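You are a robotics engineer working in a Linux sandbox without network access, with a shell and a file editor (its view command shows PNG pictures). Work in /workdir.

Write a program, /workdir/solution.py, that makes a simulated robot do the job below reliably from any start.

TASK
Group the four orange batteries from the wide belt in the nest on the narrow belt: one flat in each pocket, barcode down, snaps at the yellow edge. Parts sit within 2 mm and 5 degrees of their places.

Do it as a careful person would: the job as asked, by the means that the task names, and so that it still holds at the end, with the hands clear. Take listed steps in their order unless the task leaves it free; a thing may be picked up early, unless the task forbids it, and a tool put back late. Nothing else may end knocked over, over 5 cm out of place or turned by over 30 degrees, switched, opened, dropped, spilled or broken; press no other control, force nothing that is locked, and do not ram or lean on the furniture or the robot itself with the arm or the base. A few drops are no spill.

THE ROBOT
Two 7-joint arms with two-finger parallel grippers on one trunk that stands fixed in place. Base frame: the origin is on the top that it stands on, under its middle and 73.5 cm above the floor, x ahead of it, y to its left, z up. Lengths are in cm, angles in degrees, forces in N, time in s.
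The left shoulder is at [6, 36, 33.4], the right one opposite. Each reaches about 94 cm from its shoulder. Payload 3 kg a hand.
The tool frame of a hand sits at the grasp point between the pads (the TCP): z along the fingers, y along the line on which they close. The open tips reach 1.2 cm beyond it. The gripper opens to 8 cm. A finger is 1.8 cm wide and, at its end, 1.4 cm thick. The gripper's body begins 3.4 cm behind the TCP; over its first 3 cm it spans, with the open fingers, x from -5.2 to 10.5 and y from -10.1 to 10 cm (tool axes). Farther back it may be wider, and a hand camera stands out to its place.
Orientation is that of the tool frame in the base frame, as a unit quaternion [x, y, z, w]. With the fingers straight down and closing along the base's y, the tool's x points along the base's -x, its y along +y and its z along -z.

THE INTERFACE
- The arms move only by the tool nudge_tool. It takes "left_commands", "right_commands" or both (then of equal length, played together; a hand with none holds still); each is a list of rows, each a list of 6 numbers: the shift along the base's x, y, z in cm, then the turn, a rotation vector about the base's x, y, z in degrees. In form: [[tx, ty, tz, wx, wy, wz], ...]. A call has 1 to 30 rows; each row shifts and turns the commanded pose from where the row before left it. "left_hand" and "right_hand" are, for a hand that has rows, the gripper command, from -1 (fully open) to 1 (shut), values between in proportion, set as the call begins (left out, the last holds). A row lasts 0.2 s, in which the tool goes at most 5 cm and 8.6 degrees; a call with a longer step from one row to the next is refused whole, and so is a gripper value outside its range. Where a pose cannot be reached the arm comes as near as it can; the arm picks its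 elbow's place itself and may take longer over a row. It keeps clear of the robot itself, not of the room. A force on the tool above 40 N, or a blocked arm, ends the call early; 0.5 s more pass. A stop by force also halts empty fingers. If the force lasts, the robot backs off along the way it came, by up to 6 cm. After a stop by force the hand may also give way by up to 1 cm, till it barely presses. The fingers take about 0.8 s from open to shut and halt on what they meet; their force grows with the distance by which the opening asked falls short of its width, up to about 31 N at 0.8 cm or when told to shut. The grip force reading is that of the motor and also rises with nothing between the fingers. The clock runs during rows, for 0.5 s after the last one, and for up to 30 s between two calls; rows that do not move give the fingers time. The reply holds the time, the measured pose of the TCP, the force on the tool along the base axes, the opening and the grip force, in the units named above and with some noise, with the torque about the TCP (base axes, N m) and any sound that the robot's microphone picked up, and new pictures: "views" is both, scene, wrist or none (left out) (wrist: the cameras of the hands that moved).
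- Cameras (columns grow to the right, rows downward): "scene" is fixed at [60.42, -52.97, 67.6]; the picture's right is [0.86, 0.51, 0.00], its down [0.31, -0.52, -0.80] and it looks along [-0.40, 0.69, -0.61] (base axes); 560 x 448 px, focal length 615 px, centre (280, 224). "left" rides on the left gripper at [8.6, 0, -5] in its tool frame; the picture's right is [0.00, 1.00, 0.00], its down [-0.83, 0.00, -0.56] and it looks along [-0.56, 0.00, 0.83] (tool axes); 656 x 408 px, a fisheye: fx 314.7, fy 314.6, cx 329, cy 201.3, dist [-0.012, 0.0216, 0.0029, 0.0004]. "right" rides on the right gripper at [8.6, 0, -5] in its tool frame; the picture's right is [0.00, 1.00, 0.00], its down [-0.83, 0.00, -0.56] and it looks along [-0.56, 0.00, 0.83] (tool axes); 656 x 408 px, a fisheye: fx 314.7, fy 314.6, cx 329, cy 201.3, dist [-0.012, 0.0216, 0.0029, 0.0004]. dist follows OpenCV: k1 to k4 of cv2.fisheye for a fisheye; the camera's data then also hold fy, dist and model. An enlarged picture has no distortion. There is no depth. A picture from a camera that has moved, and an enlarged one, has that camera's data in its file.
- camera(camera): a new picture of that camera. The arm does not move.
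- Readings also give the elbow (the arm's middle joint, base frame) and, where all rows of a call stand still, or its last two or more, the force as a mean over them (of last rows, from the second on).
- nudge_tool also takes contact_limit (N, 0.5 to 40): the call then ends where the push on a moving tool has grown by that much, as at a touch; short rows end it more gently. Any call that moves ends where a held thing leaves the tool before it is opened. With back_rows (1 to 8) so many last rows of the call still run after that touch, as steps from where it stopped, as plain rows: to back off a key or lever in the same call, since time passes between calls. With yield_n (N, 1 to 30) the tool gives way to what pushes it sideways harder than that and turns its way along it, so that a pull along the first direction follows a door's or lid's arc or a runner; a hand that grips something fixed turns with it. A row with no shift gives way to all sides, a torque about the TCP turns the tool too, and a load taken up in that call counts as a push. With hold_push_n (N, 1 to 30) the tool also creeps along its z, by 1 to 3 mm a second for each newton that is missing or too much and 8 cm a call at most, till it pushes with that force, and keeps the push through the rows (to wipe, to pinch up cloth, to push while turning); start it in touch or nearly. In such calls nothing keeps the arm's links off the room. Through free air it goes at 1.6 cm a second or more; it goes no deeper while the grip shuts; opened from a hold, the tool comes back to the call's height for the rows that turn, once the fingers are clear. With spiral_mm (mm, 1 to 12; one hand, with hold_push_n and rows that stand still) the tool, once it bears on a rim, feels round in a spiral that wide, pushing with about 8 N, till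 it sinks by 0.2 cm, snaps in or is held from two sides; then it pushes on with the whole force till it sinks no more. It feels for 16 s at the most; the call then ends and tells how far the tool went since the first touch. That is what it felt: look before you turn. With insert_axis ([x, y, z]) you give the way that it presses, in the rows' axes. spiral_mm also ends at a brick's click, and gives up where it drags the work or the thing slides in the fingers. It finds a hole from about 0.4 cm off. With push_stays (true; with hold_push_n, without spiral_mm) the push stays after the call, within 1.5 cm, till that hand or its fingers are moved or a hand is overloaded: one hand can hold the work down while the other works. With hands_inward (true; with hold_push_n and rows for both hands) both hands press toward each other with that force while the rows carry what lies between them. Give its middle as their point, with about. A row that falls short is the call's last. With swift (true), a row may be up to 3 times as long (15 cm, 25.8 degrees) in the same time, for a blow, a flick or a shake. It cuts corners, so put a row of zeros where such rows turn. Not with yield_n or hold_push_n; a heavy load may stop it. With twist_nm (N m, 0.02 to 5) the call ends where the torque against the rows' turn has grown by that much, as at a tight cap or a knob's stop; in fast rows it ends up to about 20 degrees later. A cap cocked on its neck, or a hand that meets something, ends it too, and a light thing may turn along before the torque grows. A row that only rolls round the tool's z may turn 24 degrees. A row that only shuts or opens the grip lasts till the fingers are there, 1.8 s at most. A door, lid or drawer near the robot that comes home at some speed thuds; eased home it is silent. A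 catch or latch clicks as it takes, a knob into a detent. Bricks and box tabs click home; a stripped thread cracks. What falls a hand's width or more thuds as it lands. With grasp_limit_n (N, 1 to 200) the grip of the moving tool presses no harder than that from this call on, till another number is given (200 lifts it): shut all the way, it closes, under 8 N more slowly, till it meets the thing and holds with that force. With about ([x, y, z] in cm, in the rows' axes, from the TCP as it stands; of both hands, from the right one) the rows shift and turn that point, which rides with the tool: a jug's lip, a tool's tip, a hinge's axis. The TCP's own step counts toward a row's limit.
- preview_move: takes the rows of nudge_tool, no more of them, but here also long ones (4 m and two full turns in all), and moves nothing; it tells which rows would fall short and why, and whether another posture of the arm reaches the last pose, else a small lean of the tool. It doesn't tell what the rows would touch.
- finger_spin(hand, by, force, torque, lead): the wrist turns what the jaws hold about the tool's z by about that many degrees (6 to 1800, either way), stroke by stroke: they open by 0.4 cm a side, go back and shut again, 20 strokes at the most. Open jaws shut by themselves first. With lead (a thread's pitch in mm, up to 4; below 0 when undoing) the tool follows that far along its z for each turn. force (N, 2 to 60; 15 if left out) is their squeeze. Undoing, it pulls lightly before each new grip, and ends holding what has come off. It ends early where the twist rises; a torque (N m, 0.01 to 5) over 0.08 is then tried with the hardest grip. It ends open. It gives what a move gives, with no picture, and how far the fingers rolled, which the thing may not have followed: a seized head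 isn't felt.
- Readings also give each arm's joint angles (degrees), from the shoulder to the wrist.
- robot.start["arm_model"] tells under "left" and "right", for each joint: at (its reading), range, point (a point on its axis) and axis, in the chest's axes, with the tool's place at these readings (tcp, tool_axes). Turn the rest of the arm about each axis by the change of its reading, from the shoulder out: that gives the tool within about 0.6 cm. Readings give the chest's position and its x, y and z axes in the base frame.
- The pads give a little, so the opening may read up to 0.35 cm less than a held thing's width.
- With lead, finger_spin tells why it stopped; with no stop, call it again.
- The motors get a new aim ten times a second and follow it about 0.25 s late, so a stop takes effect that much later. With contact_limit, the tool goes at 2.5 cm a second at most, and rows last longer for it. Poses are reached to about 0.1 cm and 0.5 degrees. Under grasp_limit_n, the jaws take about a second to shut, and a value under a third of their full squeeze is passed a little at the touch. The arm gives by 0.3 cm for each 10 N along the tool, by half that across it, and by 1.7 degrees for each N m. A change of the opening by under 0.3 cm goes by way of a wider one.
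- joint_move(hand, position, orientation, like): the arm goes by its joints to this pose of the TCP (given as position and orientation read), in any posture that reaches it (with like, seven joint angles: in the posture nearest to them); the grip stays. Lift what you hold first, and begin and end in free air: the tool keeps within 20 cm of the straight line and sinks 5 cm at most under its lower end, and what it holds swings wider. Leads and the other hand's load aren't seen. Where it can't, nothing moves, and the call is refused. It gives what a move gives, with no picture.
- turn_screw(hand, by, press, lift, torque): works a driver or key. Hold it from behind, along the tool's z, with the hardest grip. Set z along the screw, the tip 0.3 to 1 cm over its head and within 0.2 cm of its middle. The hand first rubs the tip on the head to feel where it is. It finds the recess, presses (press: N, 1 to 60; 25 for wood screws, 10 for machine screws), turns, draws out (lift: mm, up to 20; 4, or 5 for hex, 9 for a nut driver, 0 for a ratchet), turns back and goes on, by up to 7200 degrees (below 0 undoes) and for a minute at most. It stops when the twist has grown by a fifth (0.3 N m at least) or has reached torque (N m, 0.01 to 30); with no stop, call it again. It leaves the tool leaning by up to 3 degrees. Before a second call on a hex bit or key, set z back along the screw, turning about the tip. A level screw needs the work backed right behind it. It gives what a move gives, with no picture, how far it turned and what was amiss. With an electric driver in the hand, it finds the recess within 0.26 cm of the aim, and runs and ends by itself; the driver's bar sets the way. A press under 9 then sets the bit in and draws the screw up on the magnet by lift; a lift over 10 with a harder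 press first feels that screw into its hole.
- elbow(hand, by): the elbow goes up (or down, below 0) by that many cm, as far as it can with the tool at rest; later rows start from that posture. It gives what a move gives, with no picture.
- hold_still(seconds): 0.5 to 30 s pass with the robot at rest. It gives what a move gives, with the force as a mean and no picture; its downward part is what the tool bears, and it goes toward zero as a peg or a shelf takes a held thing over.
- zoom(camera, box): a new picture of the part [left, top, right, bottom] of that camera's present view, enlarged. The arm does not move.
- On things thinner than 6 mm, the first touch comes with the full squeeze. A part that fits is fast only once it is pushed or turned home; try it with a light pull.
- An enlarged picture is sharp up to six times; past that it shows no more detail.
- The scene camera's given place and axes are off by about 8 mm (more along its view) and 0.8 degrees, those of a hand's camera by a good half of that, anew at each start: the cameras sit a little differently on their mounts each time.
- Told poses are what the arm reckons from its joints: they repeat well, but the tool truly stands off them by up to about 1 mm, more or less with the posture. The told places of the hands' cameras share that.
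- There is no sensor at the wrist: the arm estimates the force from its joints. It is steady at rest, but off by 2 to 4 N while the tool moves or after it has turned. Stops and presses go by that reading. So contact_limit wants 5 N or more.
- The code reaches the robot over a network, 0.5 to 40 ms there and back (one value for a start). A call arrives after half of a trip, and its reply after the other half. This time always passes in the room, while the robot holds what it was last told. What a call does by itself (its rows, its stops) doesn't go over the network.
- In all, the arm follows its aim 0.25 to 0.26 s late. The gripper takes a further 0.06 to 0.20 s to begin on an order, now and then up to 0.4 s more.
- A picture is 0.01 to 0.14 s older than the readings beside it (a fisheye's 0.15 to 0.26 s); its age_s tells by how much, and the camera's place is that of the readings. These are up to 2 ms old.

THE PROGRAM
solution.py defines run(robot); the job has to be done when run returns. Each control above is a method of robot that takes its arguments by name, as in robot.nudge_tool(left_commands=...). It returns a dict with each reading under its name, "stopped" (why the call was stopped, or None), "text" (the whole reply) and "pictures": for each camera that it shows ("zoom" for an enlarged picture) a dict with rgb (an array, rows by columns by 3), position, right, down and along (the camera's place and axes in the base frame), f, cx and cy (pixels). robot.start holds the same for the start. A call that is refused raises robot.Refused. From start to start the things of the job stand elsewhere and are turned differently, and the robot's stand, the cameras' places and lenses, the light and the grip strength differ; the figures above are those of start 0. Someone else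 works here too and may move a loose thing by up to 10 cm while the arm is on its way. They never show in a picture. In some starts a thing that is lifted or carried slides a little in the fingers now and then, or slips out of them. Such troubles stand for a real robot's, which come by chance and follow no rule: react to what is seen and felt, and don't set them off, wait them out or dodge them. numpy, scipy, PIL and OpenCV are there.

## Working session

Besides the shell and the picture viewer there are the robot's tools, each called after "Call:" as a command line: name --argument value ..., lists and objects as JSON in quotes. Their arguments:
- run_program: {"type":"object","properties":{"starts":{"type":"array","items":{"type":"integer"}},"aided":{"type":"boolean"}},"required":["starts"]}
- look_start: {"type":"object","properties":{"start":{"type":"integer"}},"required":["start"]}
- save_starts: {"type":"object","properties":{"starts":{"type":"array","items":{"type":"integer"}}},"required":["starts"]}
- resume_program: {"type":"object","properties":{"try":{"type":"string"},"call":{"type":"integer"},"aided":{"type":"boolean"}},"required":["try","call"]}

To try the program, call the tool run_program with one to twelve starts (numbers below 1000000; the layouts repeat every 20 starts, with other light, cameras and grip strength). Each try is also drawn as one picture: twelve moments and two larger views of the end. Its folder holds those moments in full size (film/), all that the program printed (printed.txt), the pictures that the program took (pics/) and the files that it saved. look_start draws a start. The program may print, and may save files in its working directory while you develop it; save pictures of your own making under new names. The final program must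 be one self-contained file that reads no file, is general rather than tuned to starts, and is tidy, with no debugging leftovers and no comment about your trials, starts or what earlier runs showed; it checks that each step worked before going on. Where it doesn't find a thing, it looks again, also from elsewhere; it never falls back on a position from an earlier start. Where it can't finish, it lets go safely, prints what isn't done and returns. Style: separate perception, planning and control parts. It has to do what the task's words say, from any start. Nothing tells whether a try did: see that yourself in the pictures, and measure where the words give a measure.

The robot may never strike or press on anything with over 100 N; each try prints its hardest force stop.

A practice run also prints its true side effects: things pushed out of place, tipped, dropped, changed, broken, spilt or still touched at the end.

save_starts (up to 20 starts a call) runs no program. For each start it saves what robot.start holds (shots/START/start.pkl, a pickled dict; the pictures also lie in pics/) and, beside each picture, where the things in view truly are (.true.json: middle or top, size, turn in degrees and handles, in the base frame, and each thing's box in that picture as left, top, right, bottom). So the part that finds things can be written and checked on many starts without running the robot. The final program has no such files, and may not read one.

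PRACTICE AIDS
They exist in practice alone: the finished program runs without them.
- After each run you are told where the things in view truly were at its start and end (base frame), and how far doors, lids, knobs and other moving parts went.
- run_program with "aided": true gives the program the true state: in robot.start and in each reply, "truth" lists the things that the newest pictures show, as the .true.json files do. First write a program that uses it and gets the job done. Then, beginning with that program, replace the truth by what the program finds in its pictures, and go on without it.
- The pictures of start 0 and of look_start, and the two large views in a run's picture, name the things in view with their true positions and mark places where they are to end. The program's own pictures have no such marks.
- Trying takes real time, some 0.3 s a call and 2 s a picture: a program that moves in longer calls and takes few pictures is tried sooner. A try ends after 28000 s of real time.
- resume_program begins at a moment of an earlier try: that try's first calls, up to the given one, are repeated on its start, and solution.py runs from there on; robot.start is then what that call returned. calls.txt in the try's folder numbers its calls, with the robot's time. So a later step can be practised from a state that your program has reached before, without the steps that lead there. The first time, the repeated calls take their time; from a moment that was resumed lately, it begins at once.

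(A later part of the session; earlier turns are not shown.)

```bash
cd /workdir/dev; wc -l p*.py; cat p0_head.py; cat build.sh
```

```text
  158 p0_head.py
  554 p1_perc.py
  298 p2_plan.py
  507 p3_ctrl.py
 1517 total
"""Group the four orange batteries in the nest: flat, barcode down, snaps at the yellow edge.

Lengths are in cm and angles in degrees; the belts' top is the plane z = 0 of the base frame.
A battery's frame has x toward the snaps and z out of the label, the face opposite the barcode.
The nest's frame has x toward the yellow edge and y along the row of pockets.
"""
import itertools
import time
from collections import Counter
from dataclasses import dataclass

import cv2
import numpy as np
from scipy import ndimage, sparse
from scipy.optimize import least_squares
from scipy.sparse.csgraph import dijkstra
from scipy.spatial.transform import Rotation

# ======================================================================================
# The parts and basic geometry
# ======================================================================================

HALF = np.array([2.25, 1.3, 0.85])          # half the size of a battery's body
BEVEL = 0.16                                # radius of its edges
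SNAP_LENGTH = 0.3
STRIPE_EDGE = -1.045                        # the label's black stripe lies beyond this y
END_BORDER, STRIPE_BORDER = 1.22, 0.4       # radians of an edge that are orange, toward these
# A face is an axis and a side.
LABEL, BARCODE, PLAIN_SIDE, STRIPE_SIDE, SNAPS = (2, 1), (2, -1), (1, 1), (1, -1), (0, 1)
# What is not orange on each face: two ranges in the other axes and its density.
PRINT = {
    LABEL: [(-2.3, 2.3, -1.4, STRIPE_EDGE, 1.0), (-1.9, 1.0, -0.69, -0.11, 0.4),
            (-1.9, 0.6, 0.33, 0.69, 0.3), (-1.9, -0.5, 0.83, 1.15, 0.25),
            (1.28, 1.97, -0.23, 0.57, 0.75)],
    BARCODE: [(-1.38, -0.28, -1.07, 1.07, 1.0), (-1.9, -1.68, -1.0, 1.0, 0.4),
              (0.3, 1.2, -1.0, 1.0, 0.2), (1.67, 1.98, -1.05, 1.05, 0.4)],
    PLAIN_SIDE: [(-1.67, 1.67, -0.18, 0.18, 0.45)],
    STRIPE_SIDE: [(-1.67, 1.67, -0.18, 0.18, 0.45), (-2.3, 2.3, 0.72, 0.9, 1.0)],
    SNAPS: [(-1.25, 1.25, -0.9, 0.9, 1.0)],
}

POCKETS = 4
PITCH = 4.2
NEST_HALF = np.array([3.0, 8.6])
FLOOR, WALL_TOP, YELLOW_TOP = 1.1, 1.8, 1.35
POCKET_HALF_WIDTH = 1.365
POCKET_BACK, POCKET_FRONT = -2.465, 2.155
WALL, YELLOW_WALL = 0.49, 0.73              # thicknesses
LEAD_IN = (0.175, 0.29)                     # width and height of the black walls' chamfer

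FINGER_TIP, FINGER_HALF_WIDTH, FINGER_THICKNESS = 1.2, 0.9, 1.4

UP = np.array([0.0, 0.0, 1.0])
CORNERS = np.array(list(itertools.product((-1, 1), repeat=3))) * HALF


def unit(v):
    return v / np.maximum(np.linalg.norm(v, axis=-1, keepdims=True), 1e-9)


def turn(vector):
    """Rotation matrix of a rotation vector."""
    return Rotation.from_rotvec(vector, degrees=True).as_matrix()


def turn_between(first, second):
    """Rotation vector, about the outer axes, that takes one orientation to another."""
    return Rotation.from_matrix(second @ first.T).as_rotvec(degrees=True)


def heading(v):
    return np.degrees(np.arctan2(v[1], v[0]))


def wrap(angle):
    return (angle + 180) % 360 - 180


class Pose:
    """A frame: its origin p and its axes, the columns of R."""

    def __init__(self, p=(0, 0, 0), R=np.eye(3)):
        self.p, self.R = np.array(p, float), np.array(R, float)

    def __matmul__(self, other):
        return Pose(self.p + self.R @ other.p, self.R @ other.R)

    def inverse(self):
        return Pose(-self.R.T @ self.p, self.R.T)

    def outer(self, points):
        return np.asarray(points) @ self.R.T + self.p

    def inner(self, points):
        return (np.asarray(points) - self.p) @ self.R

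    def moved(self, shift, rotation=(0, 0, 0)):
        return Pose(self.p + shift, turn(rotation) @ self.R)

    def near(self, other, distance, angle):
        return (np.linalg.norm(self.p - other.p) <= distance
                and np.linalg.norm(turn_between(self.R, other.R)) <= angle)


HAND_CAMERA = Pose([8.6, 0, -5.08], turn([0, -34.2, 0]) @ turn([0, 0, 90]))    # in the tool's frame


class Grid:
    """Square cells on a level rectangle."""

    def __init__(self, low, high, step):
        self.step = step
        ranges = (np.arange(a, b + step / 2, step) for a, b in zip(low[:2], high[:2]))
        self.xy = np.stack(np.meshgrid(*ranges, indexing="ij"), axis=-1)
        self.shape = self.xy.shape[:2]

    def points(self, z):
        return np.dstack([self.xy, np.full(self.shape, z)])

    def cells(self, points):
        index = np.round((np.asarray(points)[..., :2] - self.xy[0, 0]) / self.step).astype(int)
        return tuple(np.clip(index[..., k], 0, self.shape[k] - 1) for k in (0, 1))


AREA = Grid((2, -65), (85, 80), 0.25)       # all that the arms can reach on the belts


def trace(pose, eye, rays, half=HALF):
    """Rays against a box: which ones hit, the axis of the face and the spot in the box's frame."""
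    origin, directions = pose.inner(eye), rays @ pose.R + 1e-12
    enter = (-np.sign(directions) * half - origin) / directions
    leave = (np.sign(directions) * half - origin) / directions
    depth = enter.max(-1)
    return depth < leave.min(-1), enter.argmax(-1), origin + directions * depth[..., None]


def levelled(R):
    """The orientation in which a battery comes to rest from this one."""
    axis = np.abs(R[2] / HALF).argmax()
    upper = R[:, axis] * np.sign(R[2, axis])
    return turn(unit(np.cross(upper, UP)) * np.degrees(np.arccos(min(upper[2], 1)))) @ R


def resting_height(R):
    """How far a battery's middle is above its lowest corner."""
    return np.abs(R[2]) @ HALF


def on_belt(battery):
    flat = resting_height(levelled(battery.R))
    return abs(battery.p[2] - flat) < 0.05 and resting_height(battery.R) < flat + 0.02


def seat(nest, pocket):
    """The pose of a battery that sits as it should in a pocket."""
    y = (pocket - (POCKETS - 1) / 2) * PITCH
    return nest @ Pose([(POCKET_BACK + POCKET_FRONT) / 2, y, FLOOR + HALF[2]])

#!/bin/sh
cd /workdir/dev; cat p0_head.py p1_perc.py p2_plan.py p3_ctrl.py "$@" > ../solution.py; python -m py_compile ../solution.py && wc -l ../solution.py; rm -rf ../__pycache__
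```

```bash
cd /workdir/dev; cat p1_perc.py
```

```text
# ======================================================================================
# Perception
# ======================================================================================

class View:
    """A white-balanced picture of a hand's camera; mount corrects the camera's told place."""

    def __init__(self, picture, mount=Pose()):
        axes = np.column_stack([picture["right"], picture["down"], picture["along"]])
        self.told = Pose(picture["position"], Rotation.from_matrix(axes).as_matrix())
        self.tool = self.told @ HAND_CAMERA.inverse()
        self.camera = self.told @ mount
        self.focal = np.array([picture["f"], picture.get("fy", picture["f"])])
        self.centre = np.array([picture["cx"], picture["cy"]])
        self.distortion = picture["dist"] if picture.get("model") == "fisheye" else None
        rgb = cv2.GaussianBlur(np.asarray(picture["rgb"], np.float32), (0, 0), 0.8)
        self.size = np.array(rgb.shape[1::-1])
        some = rgb[::4, ::4].reshape(-1, 3)
        grey = some[(some.min(1) > 0.72 * some.max(1)) & (some.min(1) > 40) & (some.max(1) < 245)]
        if len(grey) > 50:
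            rgb = rgb / np.median(grey / grey[:, 1:2], axis=0)
        red, green, blue = cv2.split(rgb)
        self.light, self.dark = red, -blue
        orange = np.clip(np.minimum.reduce([
            red - blue,
            2.2 * (red - 1.35 * green + 0.35 * blue),               # not yellow
            3.5 * (green - blue) + 0.7 * (red - 70)]), 0, None)     # not maroon
        self.orange, self.purity = orange, orange / (red + 30)
        self.yellow = np.clip(green - blue - 0.8 * np.abs(red - green), 0, None) / (green + 20)

    def project(self, points, camera=None):
        q = (camera or self.camera).inner(points)
        if self.distortion is None:
            return q[..., :2] / np.maximum(q[..., 2:], 1e-3) * self.focal + self.centre
        theta = np.arctan2(np.linalg.norm(q[..., :2], axis=-1, keepdims=True), q[..., 2:])
        bent = theta * np.polyval([*self.distortion[::-1], 1], theta ** 2)
        return unit(q[..., :2]) * bent * self.focal + self.centre

    def inside(self, pixels):
        return np.all((pixels >= 1) & (pixels <= self.size - 2), axis=-1)

    def shows(self, points):
        """Which points lie in the picture, and not where the hand may hide them."""
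        q = unit(self.camera.inner(points))
        tip = self.camera.inner(self.tool.outer([FINGER_HALF_WIDTH + 0.4, 0, FINGER_TIP]))
        return (self.inside(self.project(points)) & (q[..., 2] > 0.5)
                & (q[..., 1] * tip[2] < q[..., 2] * tip[1]))

    def scale(self, point):
        """Pixels per cm at a point."""
        return self.focal[0] / np.linalg.norm(point - self.camera.p)

    def at_height(self, point, z):
        """The point of that height which is seen in the same direction."""
        ray = point - self.camera.p
        return self.camera.p + ray * (z - self.camera.p[2]) / ray[2]


def sample(channel, pixels):
    return ndimage.map_coordinates(channel, [pixels[..., 1], pixels[..., 0]], order=1)


def morph(mask, operation, diameter):
    """Morphology on a mask over the work area."""
    disc = cv2.getStructuringElement(cv2.MORPH_ELLIPSE, (round(diameter / AREA.step) | 1,) * 2)
    return cv2.morphologyEx(mask.astype(np.uint8), operation, disc) > 0


# ---- fitting outlines ----------------------------------------------------------------

@dataclass
class Sighting:
    """A thing's pose, with points of its outline and the edges found for them in a view."""
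    view: View
    pose: Pose
    points: np.ndarray
    pixels: np.ndarray
    normals: np.ndarray
    sought: int

    def misses(self, pose, camera=None):
        """How far, in cm at the thing, each point would lie beside its edge."""
        offsets = self.view.project(pose.outer(self.points), camera) - self.pixels
        return (offsets * self.normals).sum(1) / self.view.scale(self.pose.p)

    @property
    def quality(self):
        """The share of the outline that was found in its place."""
        margin = max(0.04, 1.2 / self.view.scale(self.pose.p))
        return (np.abs(self.misses(self.pose)) < margin).sum() / max(self.sought, 30)


def find_edges(view, channel, pose, outline, reach):
    """Seek, within reach across an outline, where the channel rises most going inward."""
    points, along, inward = outline
    pixels = view.project(pose.outer(points))
    tangents = view.project(pose.outer(points + 0.05 * along)) - pixels
    normals = unit(tangents[:, ::-1] * [-1, 1])
    inner = view.project(pose.outer(points + 0.01 * inward)) - pixels
    normals *= np.sign((inner * normals).sum(1, keepdims=True))
    span = int(min(reach * view.scale(pose.p), 100)) + 3
    steps = np.arange(-span, span + 1)
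    lines = pixels[:, None] + normals[:, None] * steps[:, None]
    profiles = np.mean([sample(channel, lines + k * tangents[:, None])
                        for k in np.linspace(-12, 12, 7) * reach], axis=0)
    blur = max(1, span / 15)
    slopes = blur * ndimage.gaussian_filter1d(profiles, blur, axis=1, order=1, mode="nearest")
    rows, best = np.arange(len(points)), slopes[:, 1:-1].argmax(1) + 1
    before, peak, after = (slopes[rows, best + k] for k in (-1, 0, 1))
    offsets = steps[best] + 0.5 * (before - after) / np.minimum(before - 2 * peak + after, -1e-6)
    good = view.inside(lines).all(1) & (peak > 2.5) & (peak >= before) & (peak >= after)
    found = pixels + normals * offsets[:, None]
    return Sighting(view, pose, points[good], found[good], normals[good], len(points))


def tamed(misses, reach):
    """Residuals for least squares in which wrongly matched edges count little."""
    return np.sign(misses) * np.sqrt(np.log1p((3 * misses / reach) ** 2))


def best_fit(residuals, x):
    return x + least_squares(lambda step: residuals(x + step), 0 * x, max_nfev=15, ftol=1e-4).x


def fit_outline(view, stages, outline, guess, leeway, axes=np.eye(3)):
    """Refine a pose in stages, each a channel and a reach.

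    leeway tells how readily the pose may shift along the axes and turn about them.
    """
    def varied(x):
        return guess.moved(axes @ (x * units)[:3], axes @ (x * units)[3:])

    def residuals(x):
        return np.concatenate([tamed(sighting.misses(varied(x)), reach), x * units / leeway])

    change, units = np.zeros(6), np.minimum(leeway, [0.3, 0.3, 0.3, 8, 8, 8])
    for channel, reach in stages:
        sighting = find_edges(view, channel, varied(change), outline(varied(change)), reach)
        change = best_fit(residuals, change)
    sighting.pose = varied(change)
    return sighting


# ---- the nest ------------------------------------------------------------------------

def nest_walls():
    """Each wall as (axis it runs along, its middle, its two faces, is it the yellow one)."""
    for pocket in range(POCKETS):
        x, y, _ = seat(Pose(), pocket).p
        yield 0, x, y - POCKET_HALF_WIDTH - WALL, y - POCKET_HALF_WIDTH, False
        yield 0, x, y + POCKET_HALF_WIDTH, y + POCKET_HALF_WIDTH + WALL, False
        yield 1, y, POCKET_BACK - WALL, POCKET_BACK, False
        yield 1, y, POCKET_FRONT, POCKET_FRONT + YELLOW_WALL, True


def nest_template(yaw, step):
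    """The nest from above, as darkness and yellowness, scaled to score 1 on itself."""
    reach = round(9.3 / step)
    edge = np.full(2, (reach + 1 / 3) * step)
    spots = (Grid(-edge, edge, step / 3).points(0) @ turn(yaw * UP))[..., :2]
    look = np.zeros(spots.shape, np.float32)
    for axis, middle, low, high, yellow in nest_walls():
        along, across = spots[..., axis], spots[..., 1 - axis]
        wall = (np.abs(along - middle) < (2.3, 1.85)[axis]) & (across > low) & (across < high)
        look[wall, int(yellow)] = 1 + yellow
    plate = np.all(np.abs(spots) < NEST_HALF + 0.3, axis=-1)
    look[plate] -= look[plate].mean(0)
    look = cv2.resize(look, (2 * reach + 1,) * 2, interpolation=cv2.INTER_AREA)
    return look / (look ** 2).sum()


def match_nest(view, grid, yaws, lifts=(0,)):
    """The nest's rough pose among these yaws and heights, or None."""
    images = []
    for lift in lifts:
        pixels = view.project(grid.points((FLOOR + WALL_TOP) / 2 + lift))
        light, seen = sample(view.light, pixels), view.inside(pixels)
        if not seen.any():
            return None
        dark = seen * np.clip(1 - light / np.percentile(light[seen] + 1, 70), 0, 1)
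        images.append(np.dstack([dark, np.minimum(5 * sample(view.yellow, pixels), 2)]))
    best_score, best = 0.35, None
    for yaw in yaws:
        template = nest_template(yaw, grid.step)
        for lift, image in zip(lifts, images):
            scores = cv2.matchTemplate(image.astype(np.float32), template, cv2.TM_CCORR)
            if scores.max() > best_score:
                cell = np.add(np.unravel_index(scores.argmax(), scores.shape), len(template) // 2)
                best_score, best = scores.max(), Pose([*grid.xy[tuple(cell)], lift], turn(yaw * UP))
    return best


def nest_outline(view, nest, filled, others):
    """Points on the walls' contours that no battery, seated or other, and no finger hides."""
    eye, rows = nest.inner(view.camera.p), []
    for axis, middle, low, high, yellow in nest_walls():
        top, (wide, deep) = (YELLOW_TOP, (0.04, 0.07)) if yellow else (WALL_TOP, LEAD_IN)
        section = np.array([[low, FLOOR], [low, top - deep], [low + wide, top],
                            [high - wide, top], [high, top - deep], [high, FLOOR]])
        slant = (section[:, 0] - eye[1 - axis]) / (eye[2] - section[:, 1])
        along, across = np.eye(3)[axis], np.eye(3)[1 - axis]
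        stations = np.linspace(-0.8, 0.8, 7) if axis else np.linspace(-1.6, 1.6, 9)
        for (side, z), sign in ((section[slant.argmin()], 1), (section[slant.argmax()], -1)):
            rows += [((middle + s) * along + side * across + z * UP, along, sign * across)
                     for s in stations]
    rows = np.array(rows)
    rows = rows[view.shows(nest.outer(rows[:, 0]))]
    for battery in [seat(nest, pocket) for pocket in filled] + list(others):
        points = nest.outer(rows[:, 0])
        beside = np.all(np.abs(battery.inner(points)) < HALF + 0.33, axis=1)
        rows = rows[~(beside | trace(battery, view.camera.p, points - view.camera.p, HALF + 0.1)[0])]
    return rows.transpose(1, 0, 2)


def fit_nest(view, guess, leeway, filled, others=()):
    def outline(nest):
        return nest_outline(view, nest, filled, others)

    stages = [(view.dark, reach) for reach in (0.3, 0.2, 0.12, 0.07)]
    return fit_outline(view, stages, outline, guess, leeway)


def locate_nest(view, guess):
    """Sight the nest within some cm of a guess, in a view whose camera may be off; or None."""
    yaws = heading(guess.R[:, 0]) + np.arange(-6, 7, 1.5)
    rough = match_nest(view, Grid(guess.p - 15, guess.p + 15, 0.15), yaws, np.arange(-2, 2.1, 0.5))
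    if rough is None:
        return None
    filled = [k for k in range(POCKETS) if looks_orange(view, seat(rough, k))]
    sighting = fit_nest(view, rough, (2, 2, 2, 1, 1, 5), filled)
    return sighting if sighting.quality > 0.55 and sighting.sought > 50 else None


def track_nest(view, nest, filled, others):
    """The nest's pose in a close view, or None if it is no longer about there."""
    best = None
    for x, y in itertools.product((0, -0.4, 0.4), repeat=2):
        sighting = fit_nest(view, nest @ Pose([x, y, 0]), (1, 1, 0.02, 0.05, 0.05, 0.3),
                            filled, others)
        if best is None or sighting.quality > best.quality + 0.05:
            best = sighting
    if best.quality < 0.55 or not best.pose.near(nest, 1, 4):
        return None
    return grounded(best)


def grounded(sighting):
    """The pose of a sighted nest, given that it stands on the belt."""
    pose = sighting.pose
    return Pose(sighting.view.at_height(pose.p, 0), turn(heading(pose.R[:, 0]) * UP))


def fit_mount(sightings):
    """The camera's true place on its mount, from sightings of the nest; None if they disagree."""
    def varied(x):
        return Pose(x[:3], turn(x[3:6])), Pose([x[6], x[7], 0], turn(x[8] * UP))

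    def residuals(x):
        mount, nest = varied(x)
        terms = [tamed(each.misses(nest, each.view.told @ mount), reach) for each in sightings]
        return np.concatenate(terms + [x[:6] * [6, 6, 2, 6, 6, 6]])

    first = sightings[0].pose
    state = np.r_[np.zeros(6), first.p[:2], heading(first.R[:, 0])]
    for reach in (1.0, 0.3, 0.12):
        state = best_fit(residuals, state)
    mount, nest = varied(state)
    misses = [np.median(np.abs(each.misses(nest, each.view.told @ mount))) for each in sightings]
    return mount if max(misses) < 0.08 else None


# ---- batteries -----------------------------------------------------------------------

ANYHOW = (3, 3, 3, 30, 30, 30)
LYING = (3, 3, 0.002, 0.02, 0.02, 30)
PROPPED = (1, 1, 0.2, 2, 2, 10)
HIDDEN_BY_WALLS = WALL_TOP + 0.3
GRIPPED = (1, 0.3, 1, 1, 10, 2)             # along the tool's axes
FACES_UP = [turn(v) for v in ([0, 0, 0], [180, 0, 0], [90, 0, 0], [-90, 0, 0], [0, -90, 0])]
TILTS = [turn(np.multiply(axis, angle)) for axis in ([1, 0, 0], [0, 1, 0])
         for angle in (-36, -18, 18, 36)]


def ink(face, spots):
    """The share of the surface that is not orange at these spots of a face (axis, side)."""
    u, v = np.moveaxis(np.delete(spots, face[0], axis=-1), -1, 0)
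    return sum((density * ((u > u0) & (u < u1) & (v > v0) & (v < v1))
                for u0, u1, v0, v1, density in PRINT.get(face, ())), 0 * u)


def paint(pose, eye, rays):
    """How orange a battery would look along each ray."""
    hit, axes, spots = trace(pose, eye, rays)
    look = np.zeros(hit.shape, np.float32)
    for face in enumerate(np.sign(pose.inner(eye))):
        on_face = hit & (axes == face[0])
        look[on_face] = 1 - ink(face, spots[on_face])
    return look


class Patch:
    """An undistorted cut-out round a point: 1 where it is orange, whatever the light, else 0."""

    def __init__(self, view, point, radius, step, others=()):
        self.eye = view.camera.p
        ahead = point - self.eye
        right = unit(np.cross(view.camera.R[:, 1], ahead))
        down = unit(np.cross(ahead, right))
        count = 2 * round(radius / step) + 1
        fine = (np.arange(3 * count) - (3 * count - 1) / 2) * step / 3
        rays = ahead + fine[None, :, None] * right + fine[:, None, None] * down
        purity = sample(view.purity, view.project(self.eye + rays))
        level = ndimage.maximum_filter(ndimage.uniform_filter(purity, 3), round(2.1 / step) | 1)
        look = np.clip(2 * purity / np.maximum(level, 0.22) - 0.6, 0, 1)
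        self.look = cv2.resize(look, (count, count), interpolation=cv2.INTER_AREA)
        self.rays = rays[1::3, 1::3]
        for other in others:
            self.look[trace(other, self.eye, self.rays, HALF + 0.05)[0]] *= 0.45

    def match(self, pose):
        """Slide a battery, placed in the middle, over the patch: its best score and that ray."""
        border = len(self.look) // 4
        look = paint(pose, self.eye, self.rays[border:-border, border:-border])
        scores = 2 * cv2.matchTemplate(self.look, look, cv2.TM_CCORR) - (look ** 2).sum()
        cell = np.add(np.unravel_index(scores.argmax(), scores.shape), len(look) // 2)
        return scores.max(), self.rays[tuple(cell)]


def battery_outline(eye):
    """Points on the border of a battery's orange, as seen from a place in its own frame."""
    def shows_orange(face):                 # seen at a flatter angle, it mirrors the belt
        return face[0] < 1 and face @ unit(eye - face * HALF) > 0.2

    rows, axes = [], np.eye(3)
    for (a, b), sa, sb in itertools.product(itertools.permutations(range(3), 2), (-1, 1), (-1, 1)):
        # Go from face a over the rounded edge toward face b, till the orange ends or turns away.
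        first, second, along = sa * axes[a], sb * axes[b], axes[3 - a - b]
        if not shows_orange(first):
            continue
        core = (first + second) * (HALF - BEVEL)
        angle = np.arctan2((eye - core) @ second, (eye - core) @ first) + np.arccos(0.2)
        if (b, sb) == SNAPS:
            angle = min(angle, END_BORDER)
        elif (a, sa, b, sb) == STRIPE_SIDE + LABEL:
            angle = min(angle, STRIPE_BORDER)
        elif (a, sa, b, sb) == LABEL + STRIPE_SIDE:
            core[1], angle = STRIPE_EDGE, 0
        elif shows_orange(second):
            continue
        point = core + BEVEL * (np.cos(angle) * first + np.sin(angle) * second)
        length = along @ HALF - 0.25
        rows += [(point + s * along, along, -second)
                 for s in np.linspace(-length, length, round(12 * length))]
    return np.array(rows).reshape(-1, 3, 3).transpose(1, 0, 2)


def fit_battery(view, guess, leeway=ANYHOW, axes=np.eye(3), above=-np.inf):
    """Sight a battery near a guess; its outline under the given height counts as hidden."""
    def outline(pose):
        rows = battery_outline(pose.inner(view.camera.p))
        return rows[:, guess.outer(rows[0])[:, 2] > above]

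    even = 200 * view.purity
    stages = [(even, 0.5), (even, 0.3), (view.orange, 0.15), (view.orange, 0.08)]
    return fit_outline(view, stages, outline, guess, leeway, axes)


def likeness(view, pose):
    """Correlation of a battery's print with the picture, face by face, whatever the glare."""
    eye, total, weights = pose.inner(view.camera.p), 0, 0.05
    for axis, side in enumerate(np.sign(eye)):
        facing = (abs(eye[axis]) - HALF[axis]) / np.linalg.norm(eye)
        if axis == 0 or facing < 0.2:
            continue
        half = np.delete(HALF, axis) - 0.1
        spots = np.insert(Grid(-half, half, 0.05).xy, axis, side * HALF[axis], axis=-1)
        pixels = view.project(pose.outer(spots))
        light = sample(view.orange if (axis, side) == BARCODE else view.light, pixels) + 10
        dark = 1 - light / ndimage.grey_closing(light, 27)
        dark /= ndimage.maximum_filter(dark, 25) + 0.1
        model, seen = (ndimage.gaussian_filter(x, 2).ravel() for x in (ink((axis, side), spots), dark))
        (a, both), (_, b) = np.cov(model, seen)
        weight = half.prod() * facing ** 2
        total += weight * both / np.sqrt(a * b + 1e-7) * (sample(view.purity, pixels).mean() > 0.1)
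        weights += weight
    return total / weights


def credit(sighting):
    """How well outline and print together bear a battery's sighting out, up to 1."""
    return sighting.quality ** 2 * likeness(sighting.view, sighting.pose)


def orange_spots(view, known=()):
    """Rough places of what is orange in a view, apart from the known batteries."""
    points = AREA.points(1.3)
    orange = sample(view.purity, view.project(points)) > 0.2
    for battery in known:
        rays = points[orange] - view.camera.p
        orange[orange] = ~trace(battery, view.camera.p, rays, HALF + 0.6)[0]
    orange = morph(morph(orange, cv2.MORPH_CLOSE, 1.7), cv2.MORPH_OPEN, 1)
    labels, count = ndimage.label(orange)
    blobs = [points[labels == label + 1] for label in range(count)]
    return [blob.mean(0) for blob in blobs if 3 < len(blob) * AREA.step ** 2 < 120]


def looks_orange(view, battery):
    """Is the picture orange where this battery would be?"""
    core = battery.outer(0.45 * CORNERS + 0.4 * HALF * np.round(battery.R[2]))
    orange = ndimage.maximum_filter(view.purity, round(0.5 * view.scale(battery.p)) | 1) > 0.17
    return sample(orange.astype(float), view.project(core)).mean() > 0.4


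def has_gone(view, battery):
    return view.shows(battery.outer(0.6 * CORNERS)).all() and not looks_orange(view, battery)


def laid_flat(sighting):
    """A battery's sighting anew, given that it lies on the belt."""
    view, R = sighting.view, levelled(sighting.pose.R)
    return fit_battery(view, Pose(view.at_height(sighting.pose.p, resting_height(R)), R), LYING)


def battery_guesses(view, patch, point, attitude, ground):
    """The two best-matching poses, end for end, of a battery that is turned about the vertical."""
    z, matches = ground + resting_height(attitude) + 0.3, []
    for yaw in range(0, 360, 10):
        R = turn(yaw * UP) @ attitude
        score, ray = patch.match(Pose(view.at_height(point, z), R))
        matches.append((score, yaw, Pose(view.at_height(patch.eye + ray, z), R)))
    best = max(matches)
    return [best, max(match for match in matches if abs(wrap(match[1] - best[1])) > 100)]


def locate_battery(view, point, others=(), in_nest=False):
    """The pose of a battery other than the known ones near a point, however it lies; or None."""
    patch = Patch(view, point, 6.0, 0.14, others)
    if (patch.look > 0.5).sum() * 0.14 ** 2 < 2:
        return None
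    ground, above = (FLOOR, HIDDEN_BY_WALLS) if in_nest else (0, -np.inf)
    best_credit, best = 0.45, None
    for tilts in ([np.eye(3)], TILTS):
        guesses = [guess for face, tilt in itertools.product(FACES_UP, tilts)
                   for guess in battery_guesses(view, patch, point, tilt @ face, ground)]
        for _, _, guess in sorted(guesses, key=lambda guess: -guess[0])[:30]:
            unbound = fit_battery(view, guess, above=above)
            bound = fit_battery(view, guess, PROPPED, above=above) if in_nest else laid_flat(unbound)
            for sighting in (bound, unbound):
                pose = sighting.pose
                gap = pose.p[2] - resting_height(pose.R)
                known = any(pose.near(other, 1.5, 180) for other in others)
                if -0.7 < gap < ground + 2.2 and not known:
                    worth = credit(sighting) * (1 if in_nest or sighting is bound else 0.85)
                    if worth > best_credit:
                        best_credit, best = worth, pose
        if best_credit > 0.7:
            break
    return best


def is_unmistakable(view, battery):
    """Only a look at the label or the barcode tells for sure how a battery lies."""
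    return abs(unit(view.camera.p - battery.p) @ battery.R[:, 2]) > 0.3


def follow_battery(view, battery, in_nest):
    """A known battery's pose in a new view, or None if it is no longer about there."""
    sighting = fit_battery(view, battery, PROPPED, above=HIDDEN_BY_WALLS if in_nest else -np.inf)
    if sighting.quality < 0.55 or not sighting.pose.near(battery, 1, 12):
        return None
    return laid_flat(sighting).pose if on_belt(battery) else sighting.pose


def held_battery(view, expected):
    """The pose of the battery between the fingers, even if it has slid; or None."""
    axes, best = view.tool.R, None
    for shift, sink, pitch in ((0, 0, 0), (0, 0.5, 0), (0.8, 0, 0), (-0.8, 0, 0), (0, 0.2, 15),
                               (0, 0.2, -15), (1.6, 0, 0), (-1.6, 0, 0)):
        guess = expected.moved(axes @ [shift, 0, sink], pitch * axes[:, 1])
        sighting = fit_battery(view, guess, GRIPPED, axes, HIDDEN_BY_WALLS)
        if best is None or sighting.quality > best.quality:
            best = sighting
        if best.quality > 0.8:
            break
    return best.pose if best.quality > 0.55 and best.pose.near(expected, 2.5, 40) else None


def is_seated(view, nest, pocket):
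    """Does a view from above show a battery flat in the pocket, label up and snaps forward?"""
    place = seat(nest, pocket)
    sightings = [fit_battery(view, place @ Pose(R=turn(flip)), PROPPED, above=HIDDEN_BY_WALLS)
                 for flip in np.vstack([np.zeros(3), 180 * np.eye(3)])]
    credits = [credit(sighting) for sighting in sightings]
    error = place.inverse() @ sightings[0].pose
    return (np.argmax(credits) == 0 and credits[0] > 0.45 and np.hypot(*error.p[:2]) < 0.16
            and error.near(Pose(), 0.45, 4.5))


# ---- the whole scene -----------------------------------------------------------------

def free_belt(view):
    """The cells that a view shows to be free of all but orange things, seams and shadows."""
    taken = np.ones(AREA.shape, bool)
    for z in (0, 2 * HALF[2]):
        pixels = view.project(AREA.points(z))
        light, orange = np.log(sample(view.light, pixels) + 10), sample(view.purity, pixels) > 0.2
        busy = ndimage.morphological_gradient(light, 3) > 0.15
        busy = morph(busy & ~morph(orange, cv2.MORPH_DILATE, 1.7), cv2.MORPH_CLOSE, 2.2)
        taken &= morph(morph(busy, cv2.MORPH_OPEN, 2.2), cv2.MORPH_ERODE, 0.7)
    printed = cv2.cornerMinEigenVal(light.astype(np.float32), 5) > 0.0016
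    printed = morph(printed & ~morph(orange, cv2.MORPH_DILATE, 2.7), cv2.MORPH_CLOSE, 2.2)
    return ~(taken & morph(morph(printed, cv2.MORPH_OPEN, 1.2), cv2.MORPH_DILATE, 1))


class World:
    """What is known of the nest, the orange batteries and the other things on the belts."""

    def __init__(self):
        self.nest, self.filled, self.loose = None, set(), []
        self.free = np.zeros(AREA.shape, bool)
        self.seen_from = np.full(AREA.shape, np.inf)

    def batteries(self, but=None):
        seated = [seat(self.nest, pocket) for pocket in self.filled]
        return seated + [battery for battery in self.loose if battery is not but]

    def over_nest(self, points, margin=0.0):
        return np.all(np.abs(self.nest.inner(points)[..., :2]) < NEST_HALF + margin, axis=-1)

    def update(self, view):
        """Take in a wide view: map the belt where it is seen best, forget what has gone."""
        points = AREA.points(0)
        distance = np.linalg.norm(points - view.camera.p, axis=-1) ** 2 / view.camera.p[2]
        shown = morph(view.shows(points) & view.shows(points + 2 * UP), cv2.MORPH_ERODE, 2)
        better = shown & (distance < 1.2 * self.seen_from)
        self.free[better], self.seen_from[better] = free_belt(view)[better], distance[better]
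        self.loose = [battery for battery in self.loose if not has_gone(view, battery)]
        self.filled = {k for k in self.filled if not has_gone(view, seat(self.nest, k))}

    def heights(self, but=None):
        """The height of whatever stands in each cell."""
        points = AREA.points(0)
        heights = np.where(self.free | self.over_nest(points, 1.3), 0, 2 * HALF[2])
        walls = np.where(self.nest.inner(points)[..., 0] > POCKET_FRONT, YELLOW_TOP, WALL_TOP)
        heights = np.where(self.over_nest(points), walls, heights)
        body = np.array(list(itertools.product(np.linspace(-1, 1, 27), repeat=3))) * HALF
        if but is not None and on_belt(but):
            heights[AREA.cells(but.outer(1.15 * body))] = 0
        for battery in self.batteries(but):
            spots = battery.outer(body)
            np.maximum.at(heights, AREA.cells(spots), spots[:, 2])
        return heights
```

```bash
cd /workdir/dev; cat p2_plan.py
```

```text
# ======================================================================================
# Planning
# ======================================================================================

LEANS = (0, 15, -10, 25, -17, 33, -22, 42)  # about the closing line; above 0 the camera rises
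CARRY_HEIGHT = 3.2                          # of a held battery's underside


def tool_axes(yaw, lean=0):
    return turn(yaw * UP) @ turn([0, 180 + lean, 0])


def tool_yaw(R):
    return heading(R[:, 1]) - 90


def viewpoint(target, yaw, lean, distance):
    """The tool pose from which the hand's camera looks at a target."""
    axes = tool_axes(yaw, lean) @ HAND_CAMERA.R
    return Pose(target - distance * axes[:, 2], axes) @ HAND_CAMERA.inverse()


def above_grip(tool, height):
    """A tool pose lifted as straight up as the fingers' flat sides allow."""
    return tool.moved(height * unit(UP - tool.R[2, 1] * tool.R[:, 1]))


def hover_pose(tool):
    """Where the camera has a good look at what the tool is about to grip."""
    return above_grip(tool, 3).moved(-6.5 * tool.R[:, 2])


class Kinematics:
    """One arm's joints, from the model that the robot gives; angles here are in radians."""

    def __init__(self, start, side):
        model = start["arm_model"][side]
        chest = Pose(start["chest position"], np.transpose(start["chest axes"]))
        self.at = np.radians(model["at"])
        self.low, self.high = np.radians(np.add(model["range"], [5, -5])).T
        self.points, self.axes = chest.outer(model["point"]), model["axis"] @ chest.R.T
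        axes = Rotation.from_matrix(np.transpose(model["tool_axes"])).as_matrix()
        self.tool = chest @ Pose(model["tcp"], axes)
        self.shoulder = self.points[0, :2]
        self.columns = np.array([self.shoulder, self.shoulder * [1, -1], [-3, 0]])

    def forward(self, q):
        """The tool's pose and its Jacobian."""
        turns = Rotation.from_rotvec(self.axes * (q - self.at)[:, None]).as_matrix()
        link, points, axes = Pose(), [], []
        for R, point, axis in zip(turns, self.points, self.axes):
            points.append(link.outer(point))
            axes.append(link.R @ axis)
            link = link @ Pose(point - R @ point, R)
        tool = link @ self.tool
        return tool, np.hstack([np.cross(axes, tool.p - points), axes]).T

    def solve(self, goal, q):
        weights = np.array([1, 1, 1, 25, 25, 25])
        for _ in range(50):
            q = np.clip(q, self.low, self.high)
            tool, jacobian = self.forward(q)
            error = weights * np.r_[goal.p - tool.p, np.radians(turn_between(tool.R, goal.R))]
            if np.linalg.norm(error) < 0.05:
                return q
            ease = np.array([1, 1, 0.3, 1, 0.6, 1, 1.5])
            for _ in range(2):
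                A = weights[:, None] * jacobian * ease
                step = ease * (A.T @ np.linalg.solve(A @ A.T + 0.5 * np.eye(6), error))
                ease = ease * np.where(step < 0, q > self.low, q < self.high)
            q = q + step / max(1, np.abs(step).max() / 0.3)
        return None

    def posture(self, goal):
        """Joint angles, elbow up, that reach a pose; None if there are none."""
        bearing = heading(goal.p[:2] - self.shoulder) * np.sign(self.axes[0, 2])
        middle = (self.low[6] + self.high[6]) / 2
        for swivel in (0, 35, -35):
            q = np.radians([bearing - swivel, 20, swivel, 120, 0, 40, 0])
            tool, jacobian = self.forward(q)
            roll = np.radians(tool_yaw(goal.R) - tool_yaw(tool.R)) * np.sign(jacobian[5, 6])
            q[6] = (roll - middle + np.pi) % (2 * np.pi) - np.pi + middle
            q = self.solve(goal, q)
            if q is not None:
                return q
        return None

    def strain(self, goal):
        """A cost for coming near joint limits or the robot's own columns; inf out of reach."""
        q = self.posture(goal)
        if q is None:
            return np.inf
        room = np.degrees(np.minimum(q - self.low, self.high - q))
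        bulges = goal.outer([[0, 10, -5], [0, -10, -5], [10.5, 0, -5], [0, 0, -10], [0, 0, -24]])
        gaps = np.linalg.norm(bulges[:, None, :2] - self.columns, axis=-1).min(1)
        crowding = max(0, np.max([14, 14, 14, 17, 17] - gaps))
        stretch = max(0, 50 - np.degrees(q[3]))
        return 1.5 * np.clip(12 - room, 0, None).sum() + 30 * crowding + 0.5 * stretch


def hand_clearance(heights, tool, opening, margin):
    """How far the hand, taken to be wider by a margin, stays above what stands under it."""
    half = FINGER_HALF_WIDTH + margin
    fingers = [(x, side * (opening / 2 + y), z)
               for z, thick in ((FINGER_TIP, FINGER_THICKNESS), (0.2, 1.5), (-1, 2.5), (-2.2, 3.5))
               for x in np.linspace(-half, half, 7) for y in np.linspace(0.1, thick + margin, 5)
               for side in (-1, 1)]
    body = [(x, y, -3.4) for x in np.linspace(-5.2, 10.5, 12) for y in np.linspace(-10, 10, 15)
            if x < 5.2 or abs(y) < 4]
    points = tool.outer(fingers + body)
    return np.min(points[:, 2] - heights[AREA.cells(points)])


@dataclass
class Grip:
    """A way to take a battery: across its width (axis 1) or its length (axis 0)."""
    side: str
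    axis: int
    hold: Pose                              # the tool in the battery's frame
    opening: float
    fits_pocket: bool                       # else the battery is set down and taken again
    name: tuple

    @property
    def width(self):
        return grip_width(self.axis)

    def clearance(self, world, battery):
        return hand_clearance(world.heights(battery), battery @ self.hold, self.opening, 0)


def grip_width(axis):
    return 2 * HALF[axis] + (SNAP_LENGTH if axis == 0 else 0)


def label_up_lean(hold):
    """The lean, within what the belt allows, that brings a held battery's label most upward."""
    label = hold.R[2]
    return np.clip(np.degrees(np.arctan2(label[0], -label[2])), min(LEANS), max(LEANS))


def finger_places(battery, heights, axis, closing, lean, shallow):
    """The cheapest (cost, tool pose, opening) with this closing line and lean."""
    down = unit(closing[2] * closing - UP)
    across = np.cross(closing, down)
    axes = np.column_stack([across, closing, down]) @ turn([0, lean, 0])
    top = np.min(HALF / np.maximum(np.abs(down @ battery.R), 1e-6))
    sin, cos = np.sin(np.radians(lean)), np.cos(np.radians(lean))
    tip = FINGER_TIP * cos + FINGER_HALF_WIDTH * abs(sin)
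    middle = battery.outer([SNAP_LENGTH / 2 * (axis == 0), 0, 0]) - 0.7 * sin * across
    depths = [0] if shallow else [min(0.45, 1.8 - top), 0.8 - top, 0.55 - top]
    options = []
    for (rank, depth), gap, shift in itertools.product(enumerate(depths), (0.8, 0.35), (0, -1, 1)):
        tool = Pose(middle + (depth - tip) * down + shift * (0.5, 1.0)[axis] * across, axes)
        opening = grip_width(axis) + 2 * gap
        roomy, tight = (hand_clearance(heights, tool, opening, margin) for margin in (0.4, 0.05))
        cost = 6 * rank + 4 * (gap < 0.8) + 7 * abs(shift)
        cost += 15 * (roomy < 0.12) + (250 - 50 * tight + 20 * gap) * (tight < 0)
        options.append((cost, tool, opening))
        if options[0][0] == 0:
            break
    return min(options, key=lambda option: option[0])


def grip_options(battery, heights, pocket_free):
    """Each way to grip a battery, whichever the arm: (cost, tool, axis, opening, fits, name)."""
    for axis, sign, lean in itertools.product((1, 0), (1, -1), LEANS):
        closing = sign * battery.R[:, axis]
        if abs(closing[2]) > 0.65:
            continue
        for fits in (True, False) if axis == 1 and pocket_free else (False,):
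            cost, tool, opening = finger_places(battery, heights, axis, closing, lean, fits)
            hold = battery.inverse() @ tool
            release = label_up_lean(hold)
            ends_up = tool_axes(0, release) @ hold.R.T
            if fits and not -11 < release < 26:
                continue
            if not fits:
                cost += 100 * (2 - round(levelled(ends_up)[2, 2])) + 100 * (1 - ends_up[2, 2])
            name = (*np.round(battery.p[:2] / 4), axis, sign, lean, fits)
            cost += 0.8 * abs(lean) + 0.3 * abs(release) + 60 * abs(closing[2])
            yield cost, tool, axis, opening, fits, name


def free_pockets(world, battery):
    """The empty pockets that no other loose battery lies on or against."""
    others = [other for other in world.loose if other is not battery]
    return [pocket for pocket in range(POCKETS) if pocket not in world.filled
            and not any(other.near(seat(world.nest, pocket), 5.8, 180) for other in others)]


def choose_grip(world, arms, side_costs, failures):
    """The next battery to take and how, or None if none is in reach."""
    options = []
    for battery in world.loose:
        pockets, in_the_way = free_pockets(world, battery), world.over_nest(battery.p, 3.6)
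        if not (pockets or in_the_way):
            continue
        for cost, tool, axis, opening, fits, name in grip_options(
                battery, world.heights(battery), bool(pockets)):
            for side, arm in arms.items():
                grip = Grip(side, axis, battery.inverse() @ tool, opening, fits, (side, *name))
                remoteness = abs(np.linalg.norm(tool.p[:2] - arm.shoulder) - 50)
                trouble = 70 * failures[grip.name] + 15 * failures[grip.name[:5]]
                total = cost + side_costs[side] + 0.2 * remoteness + trouble - 150 * in_the_way
                options.append((total, battery, grip, tool))
    best_cost, best = np.inf, None
    for cost, battery, grip, tool in sorted(options, key=lambda option: option[0]):
        if cost >= best_cost:
            break
        arm = arms[grip.side]
        cost += max(arm.strain(tool), arm.strain(hover_pose(tool)))
        if cost < best_cost and grip.fits_pocket:
            cost += choose_pocket(world, arm, grip.hold, battery)[0]
        if cost < best_cost:
            best_cost, best = cost, (battery, grip)
    return best


def choose_pocket(world, arm, hold, battery=None):
    """The strain of reaching the best free pocket, and that pocket."""
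    options = [(np.inf, 0, None)]
    for pocket in free_pockets(world, battery):
        tool = seat(world.nest, pocket) @ hold
        options.append((arm.strain(tool), np.linalg.norm(tool.p[:2] - arm.shoulder), pocket))
    strain, _, pocket = min(options)
    return strain, pocket


def set_down_poses(world, arm, hold, tool):
    """Tool poses, best first, that lay a held battery on free belt, label as far up as can be."""
    heights, lean, options = world.heights(), label_up_lean(hold), []
    room = ndimage.distance_transform_edt(heights == 0) * AREA.step
    behind = world.nest.inner(AREA.points(0))
    costs = 12 * np.clip(5.5 - room, 0, None) + 0.4 * np.linalg.norm(behind, axis=-1)
    costs += 0.2 * np.linalg.norm(AREA.xy - tool.p[:2], axis=-1)
    costs[(behind[..., 0] > -7.5) | (behind[..., 0] < -30)] = np.inf
    for _ in range(8):
        cell = np.unravel_index(costs.argmin(), AREA.shape)
        for swing in range(-135, 181, 45):
            R = tool_axes(tool_yaw(tool.R) + swing, lean) @ hold.R.T
            goal = Pose([*AREA.xy[cell], resting_height(R)], R) @ hold
            blocked = hand_clearance(heights, goal, 7, 0.5) < -0.3
            options.append((costs[cell] + 0.05 * abs(swing) + 300 * blocked + arm.strain(goal), goal))
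        costs[np.linalg.norm(AREA.xy - AREA.xy[cell], axis=-1) < 6] = np.inf
    return [goal for cost, goal in sorted(options, key=lambda option: option[0]) if cost < np.inf]


def belt_route(heights, arm, start, goal):
    """A track that keeps a carried battery over free belt and clear of the robot's columns."""
    grid = Grid(AREA.xy[0, 0], AREA.xy[-1, -1], 1.0)
    room = (ndimage.distance_transform_edt(heights == 0) * AREA.step)[AREA.cells(grid.xy)]
    own, other, trunk = (np.linalg.norm(grid.xy - column, axis=-1) for column in arm.columns)
    shortfalls = np.clip([5 - room, 36 - own, own - 72, 28 - other, 28 - trunk], 0, None)
    costs = 1 + 1.2 * shortfalls.sum(0).ravel()
    index = np.arange(costs.size).reshape(grid.shape)
    here = np.tile(index[:-1, 1:-1].ravel(), 4)
    there = here + np.repeat(np.array([1, -1, 0, 1]) + np.array([0, 1, 1, 1]) * grid.shape[1],
                             len(here) // 4)
    places = grid.xy.reshape(-1, 2)
    lengths = np.linalg.norm(places[here] - places[there], axis=1) * (costs[here] + costs[there])
    graph = sparse.csr_matrix((lengths, (here, there)), shape=(costs.size,) * 2)
    _, onward = dijkstra(graph, False, index[grid.cells(goal)], return_predecessors=True)
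    track, node = [start[:2]], onward[index[grid.cells(start)]]
    while node >= 0:
        track.append(places[node])
        node = onward[node]
    track = ndimage.gaussian_filter1d(np.array(track), 1.5, axis=0, mode="nearest")
    return np.vstack([start[:2], track[1:-1], goal[:2]])


def sweep(track, first, last, swing, when=(0, 1), step=3.0):
    """Poses a row apart along a track, turning by swing about the vertical over a part of it."""
    along = np.r_[0, np.cumsum(np.linalg.norm(np.diff(track, axis=0), axis=1) + 1e-9)]
    tilt = turn_between(first, turn(-swing * UP) @ last)
    shares = np.linspace(0, 1, 201)
    turned = np.interp(shares, when, (0, 1))
    effort = np.maximum(along[-1] / step * np.diff(shares),
                        (abs(swing) + np.linalg.norm(tilt)) / 7 * np.diff(turned))
    effort = np.r_[0, np.cumsum(effort)]
    poses = []
    for mark in np.linspace(0, effort[-1], int(effort[-1]) + 2)[1:]:
        share, part = np.interp(mark, effort, shares), np.interp(mark, effort, turned)
        place = [np.interp(share * along[-1], along, values) for values in np.transpose(track)]
        poses.append(Pose(place, turn(part * swing * UP) @ turn(part * tilt) @ first))
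    return poses


def swings(arm, joints, tool, goal):
    """Turns about the vertical that lead to a goal, the one that suits the wrist's range first."""
    short, q = wrap(tool_yaw(goal.R) - tool_yaw(tool.R)), arm.posture(goal)
    if q is None:
        return [short]
    wanted = np.degrees(arm.forward((q + joints) / 2)[1][5] @ (q - joints))
    both = sorted([short, short - np.copysign(360, short)], key=lambda swing: abs(swing - wanted))
    return [short] if abs(short) < 20 else both
```

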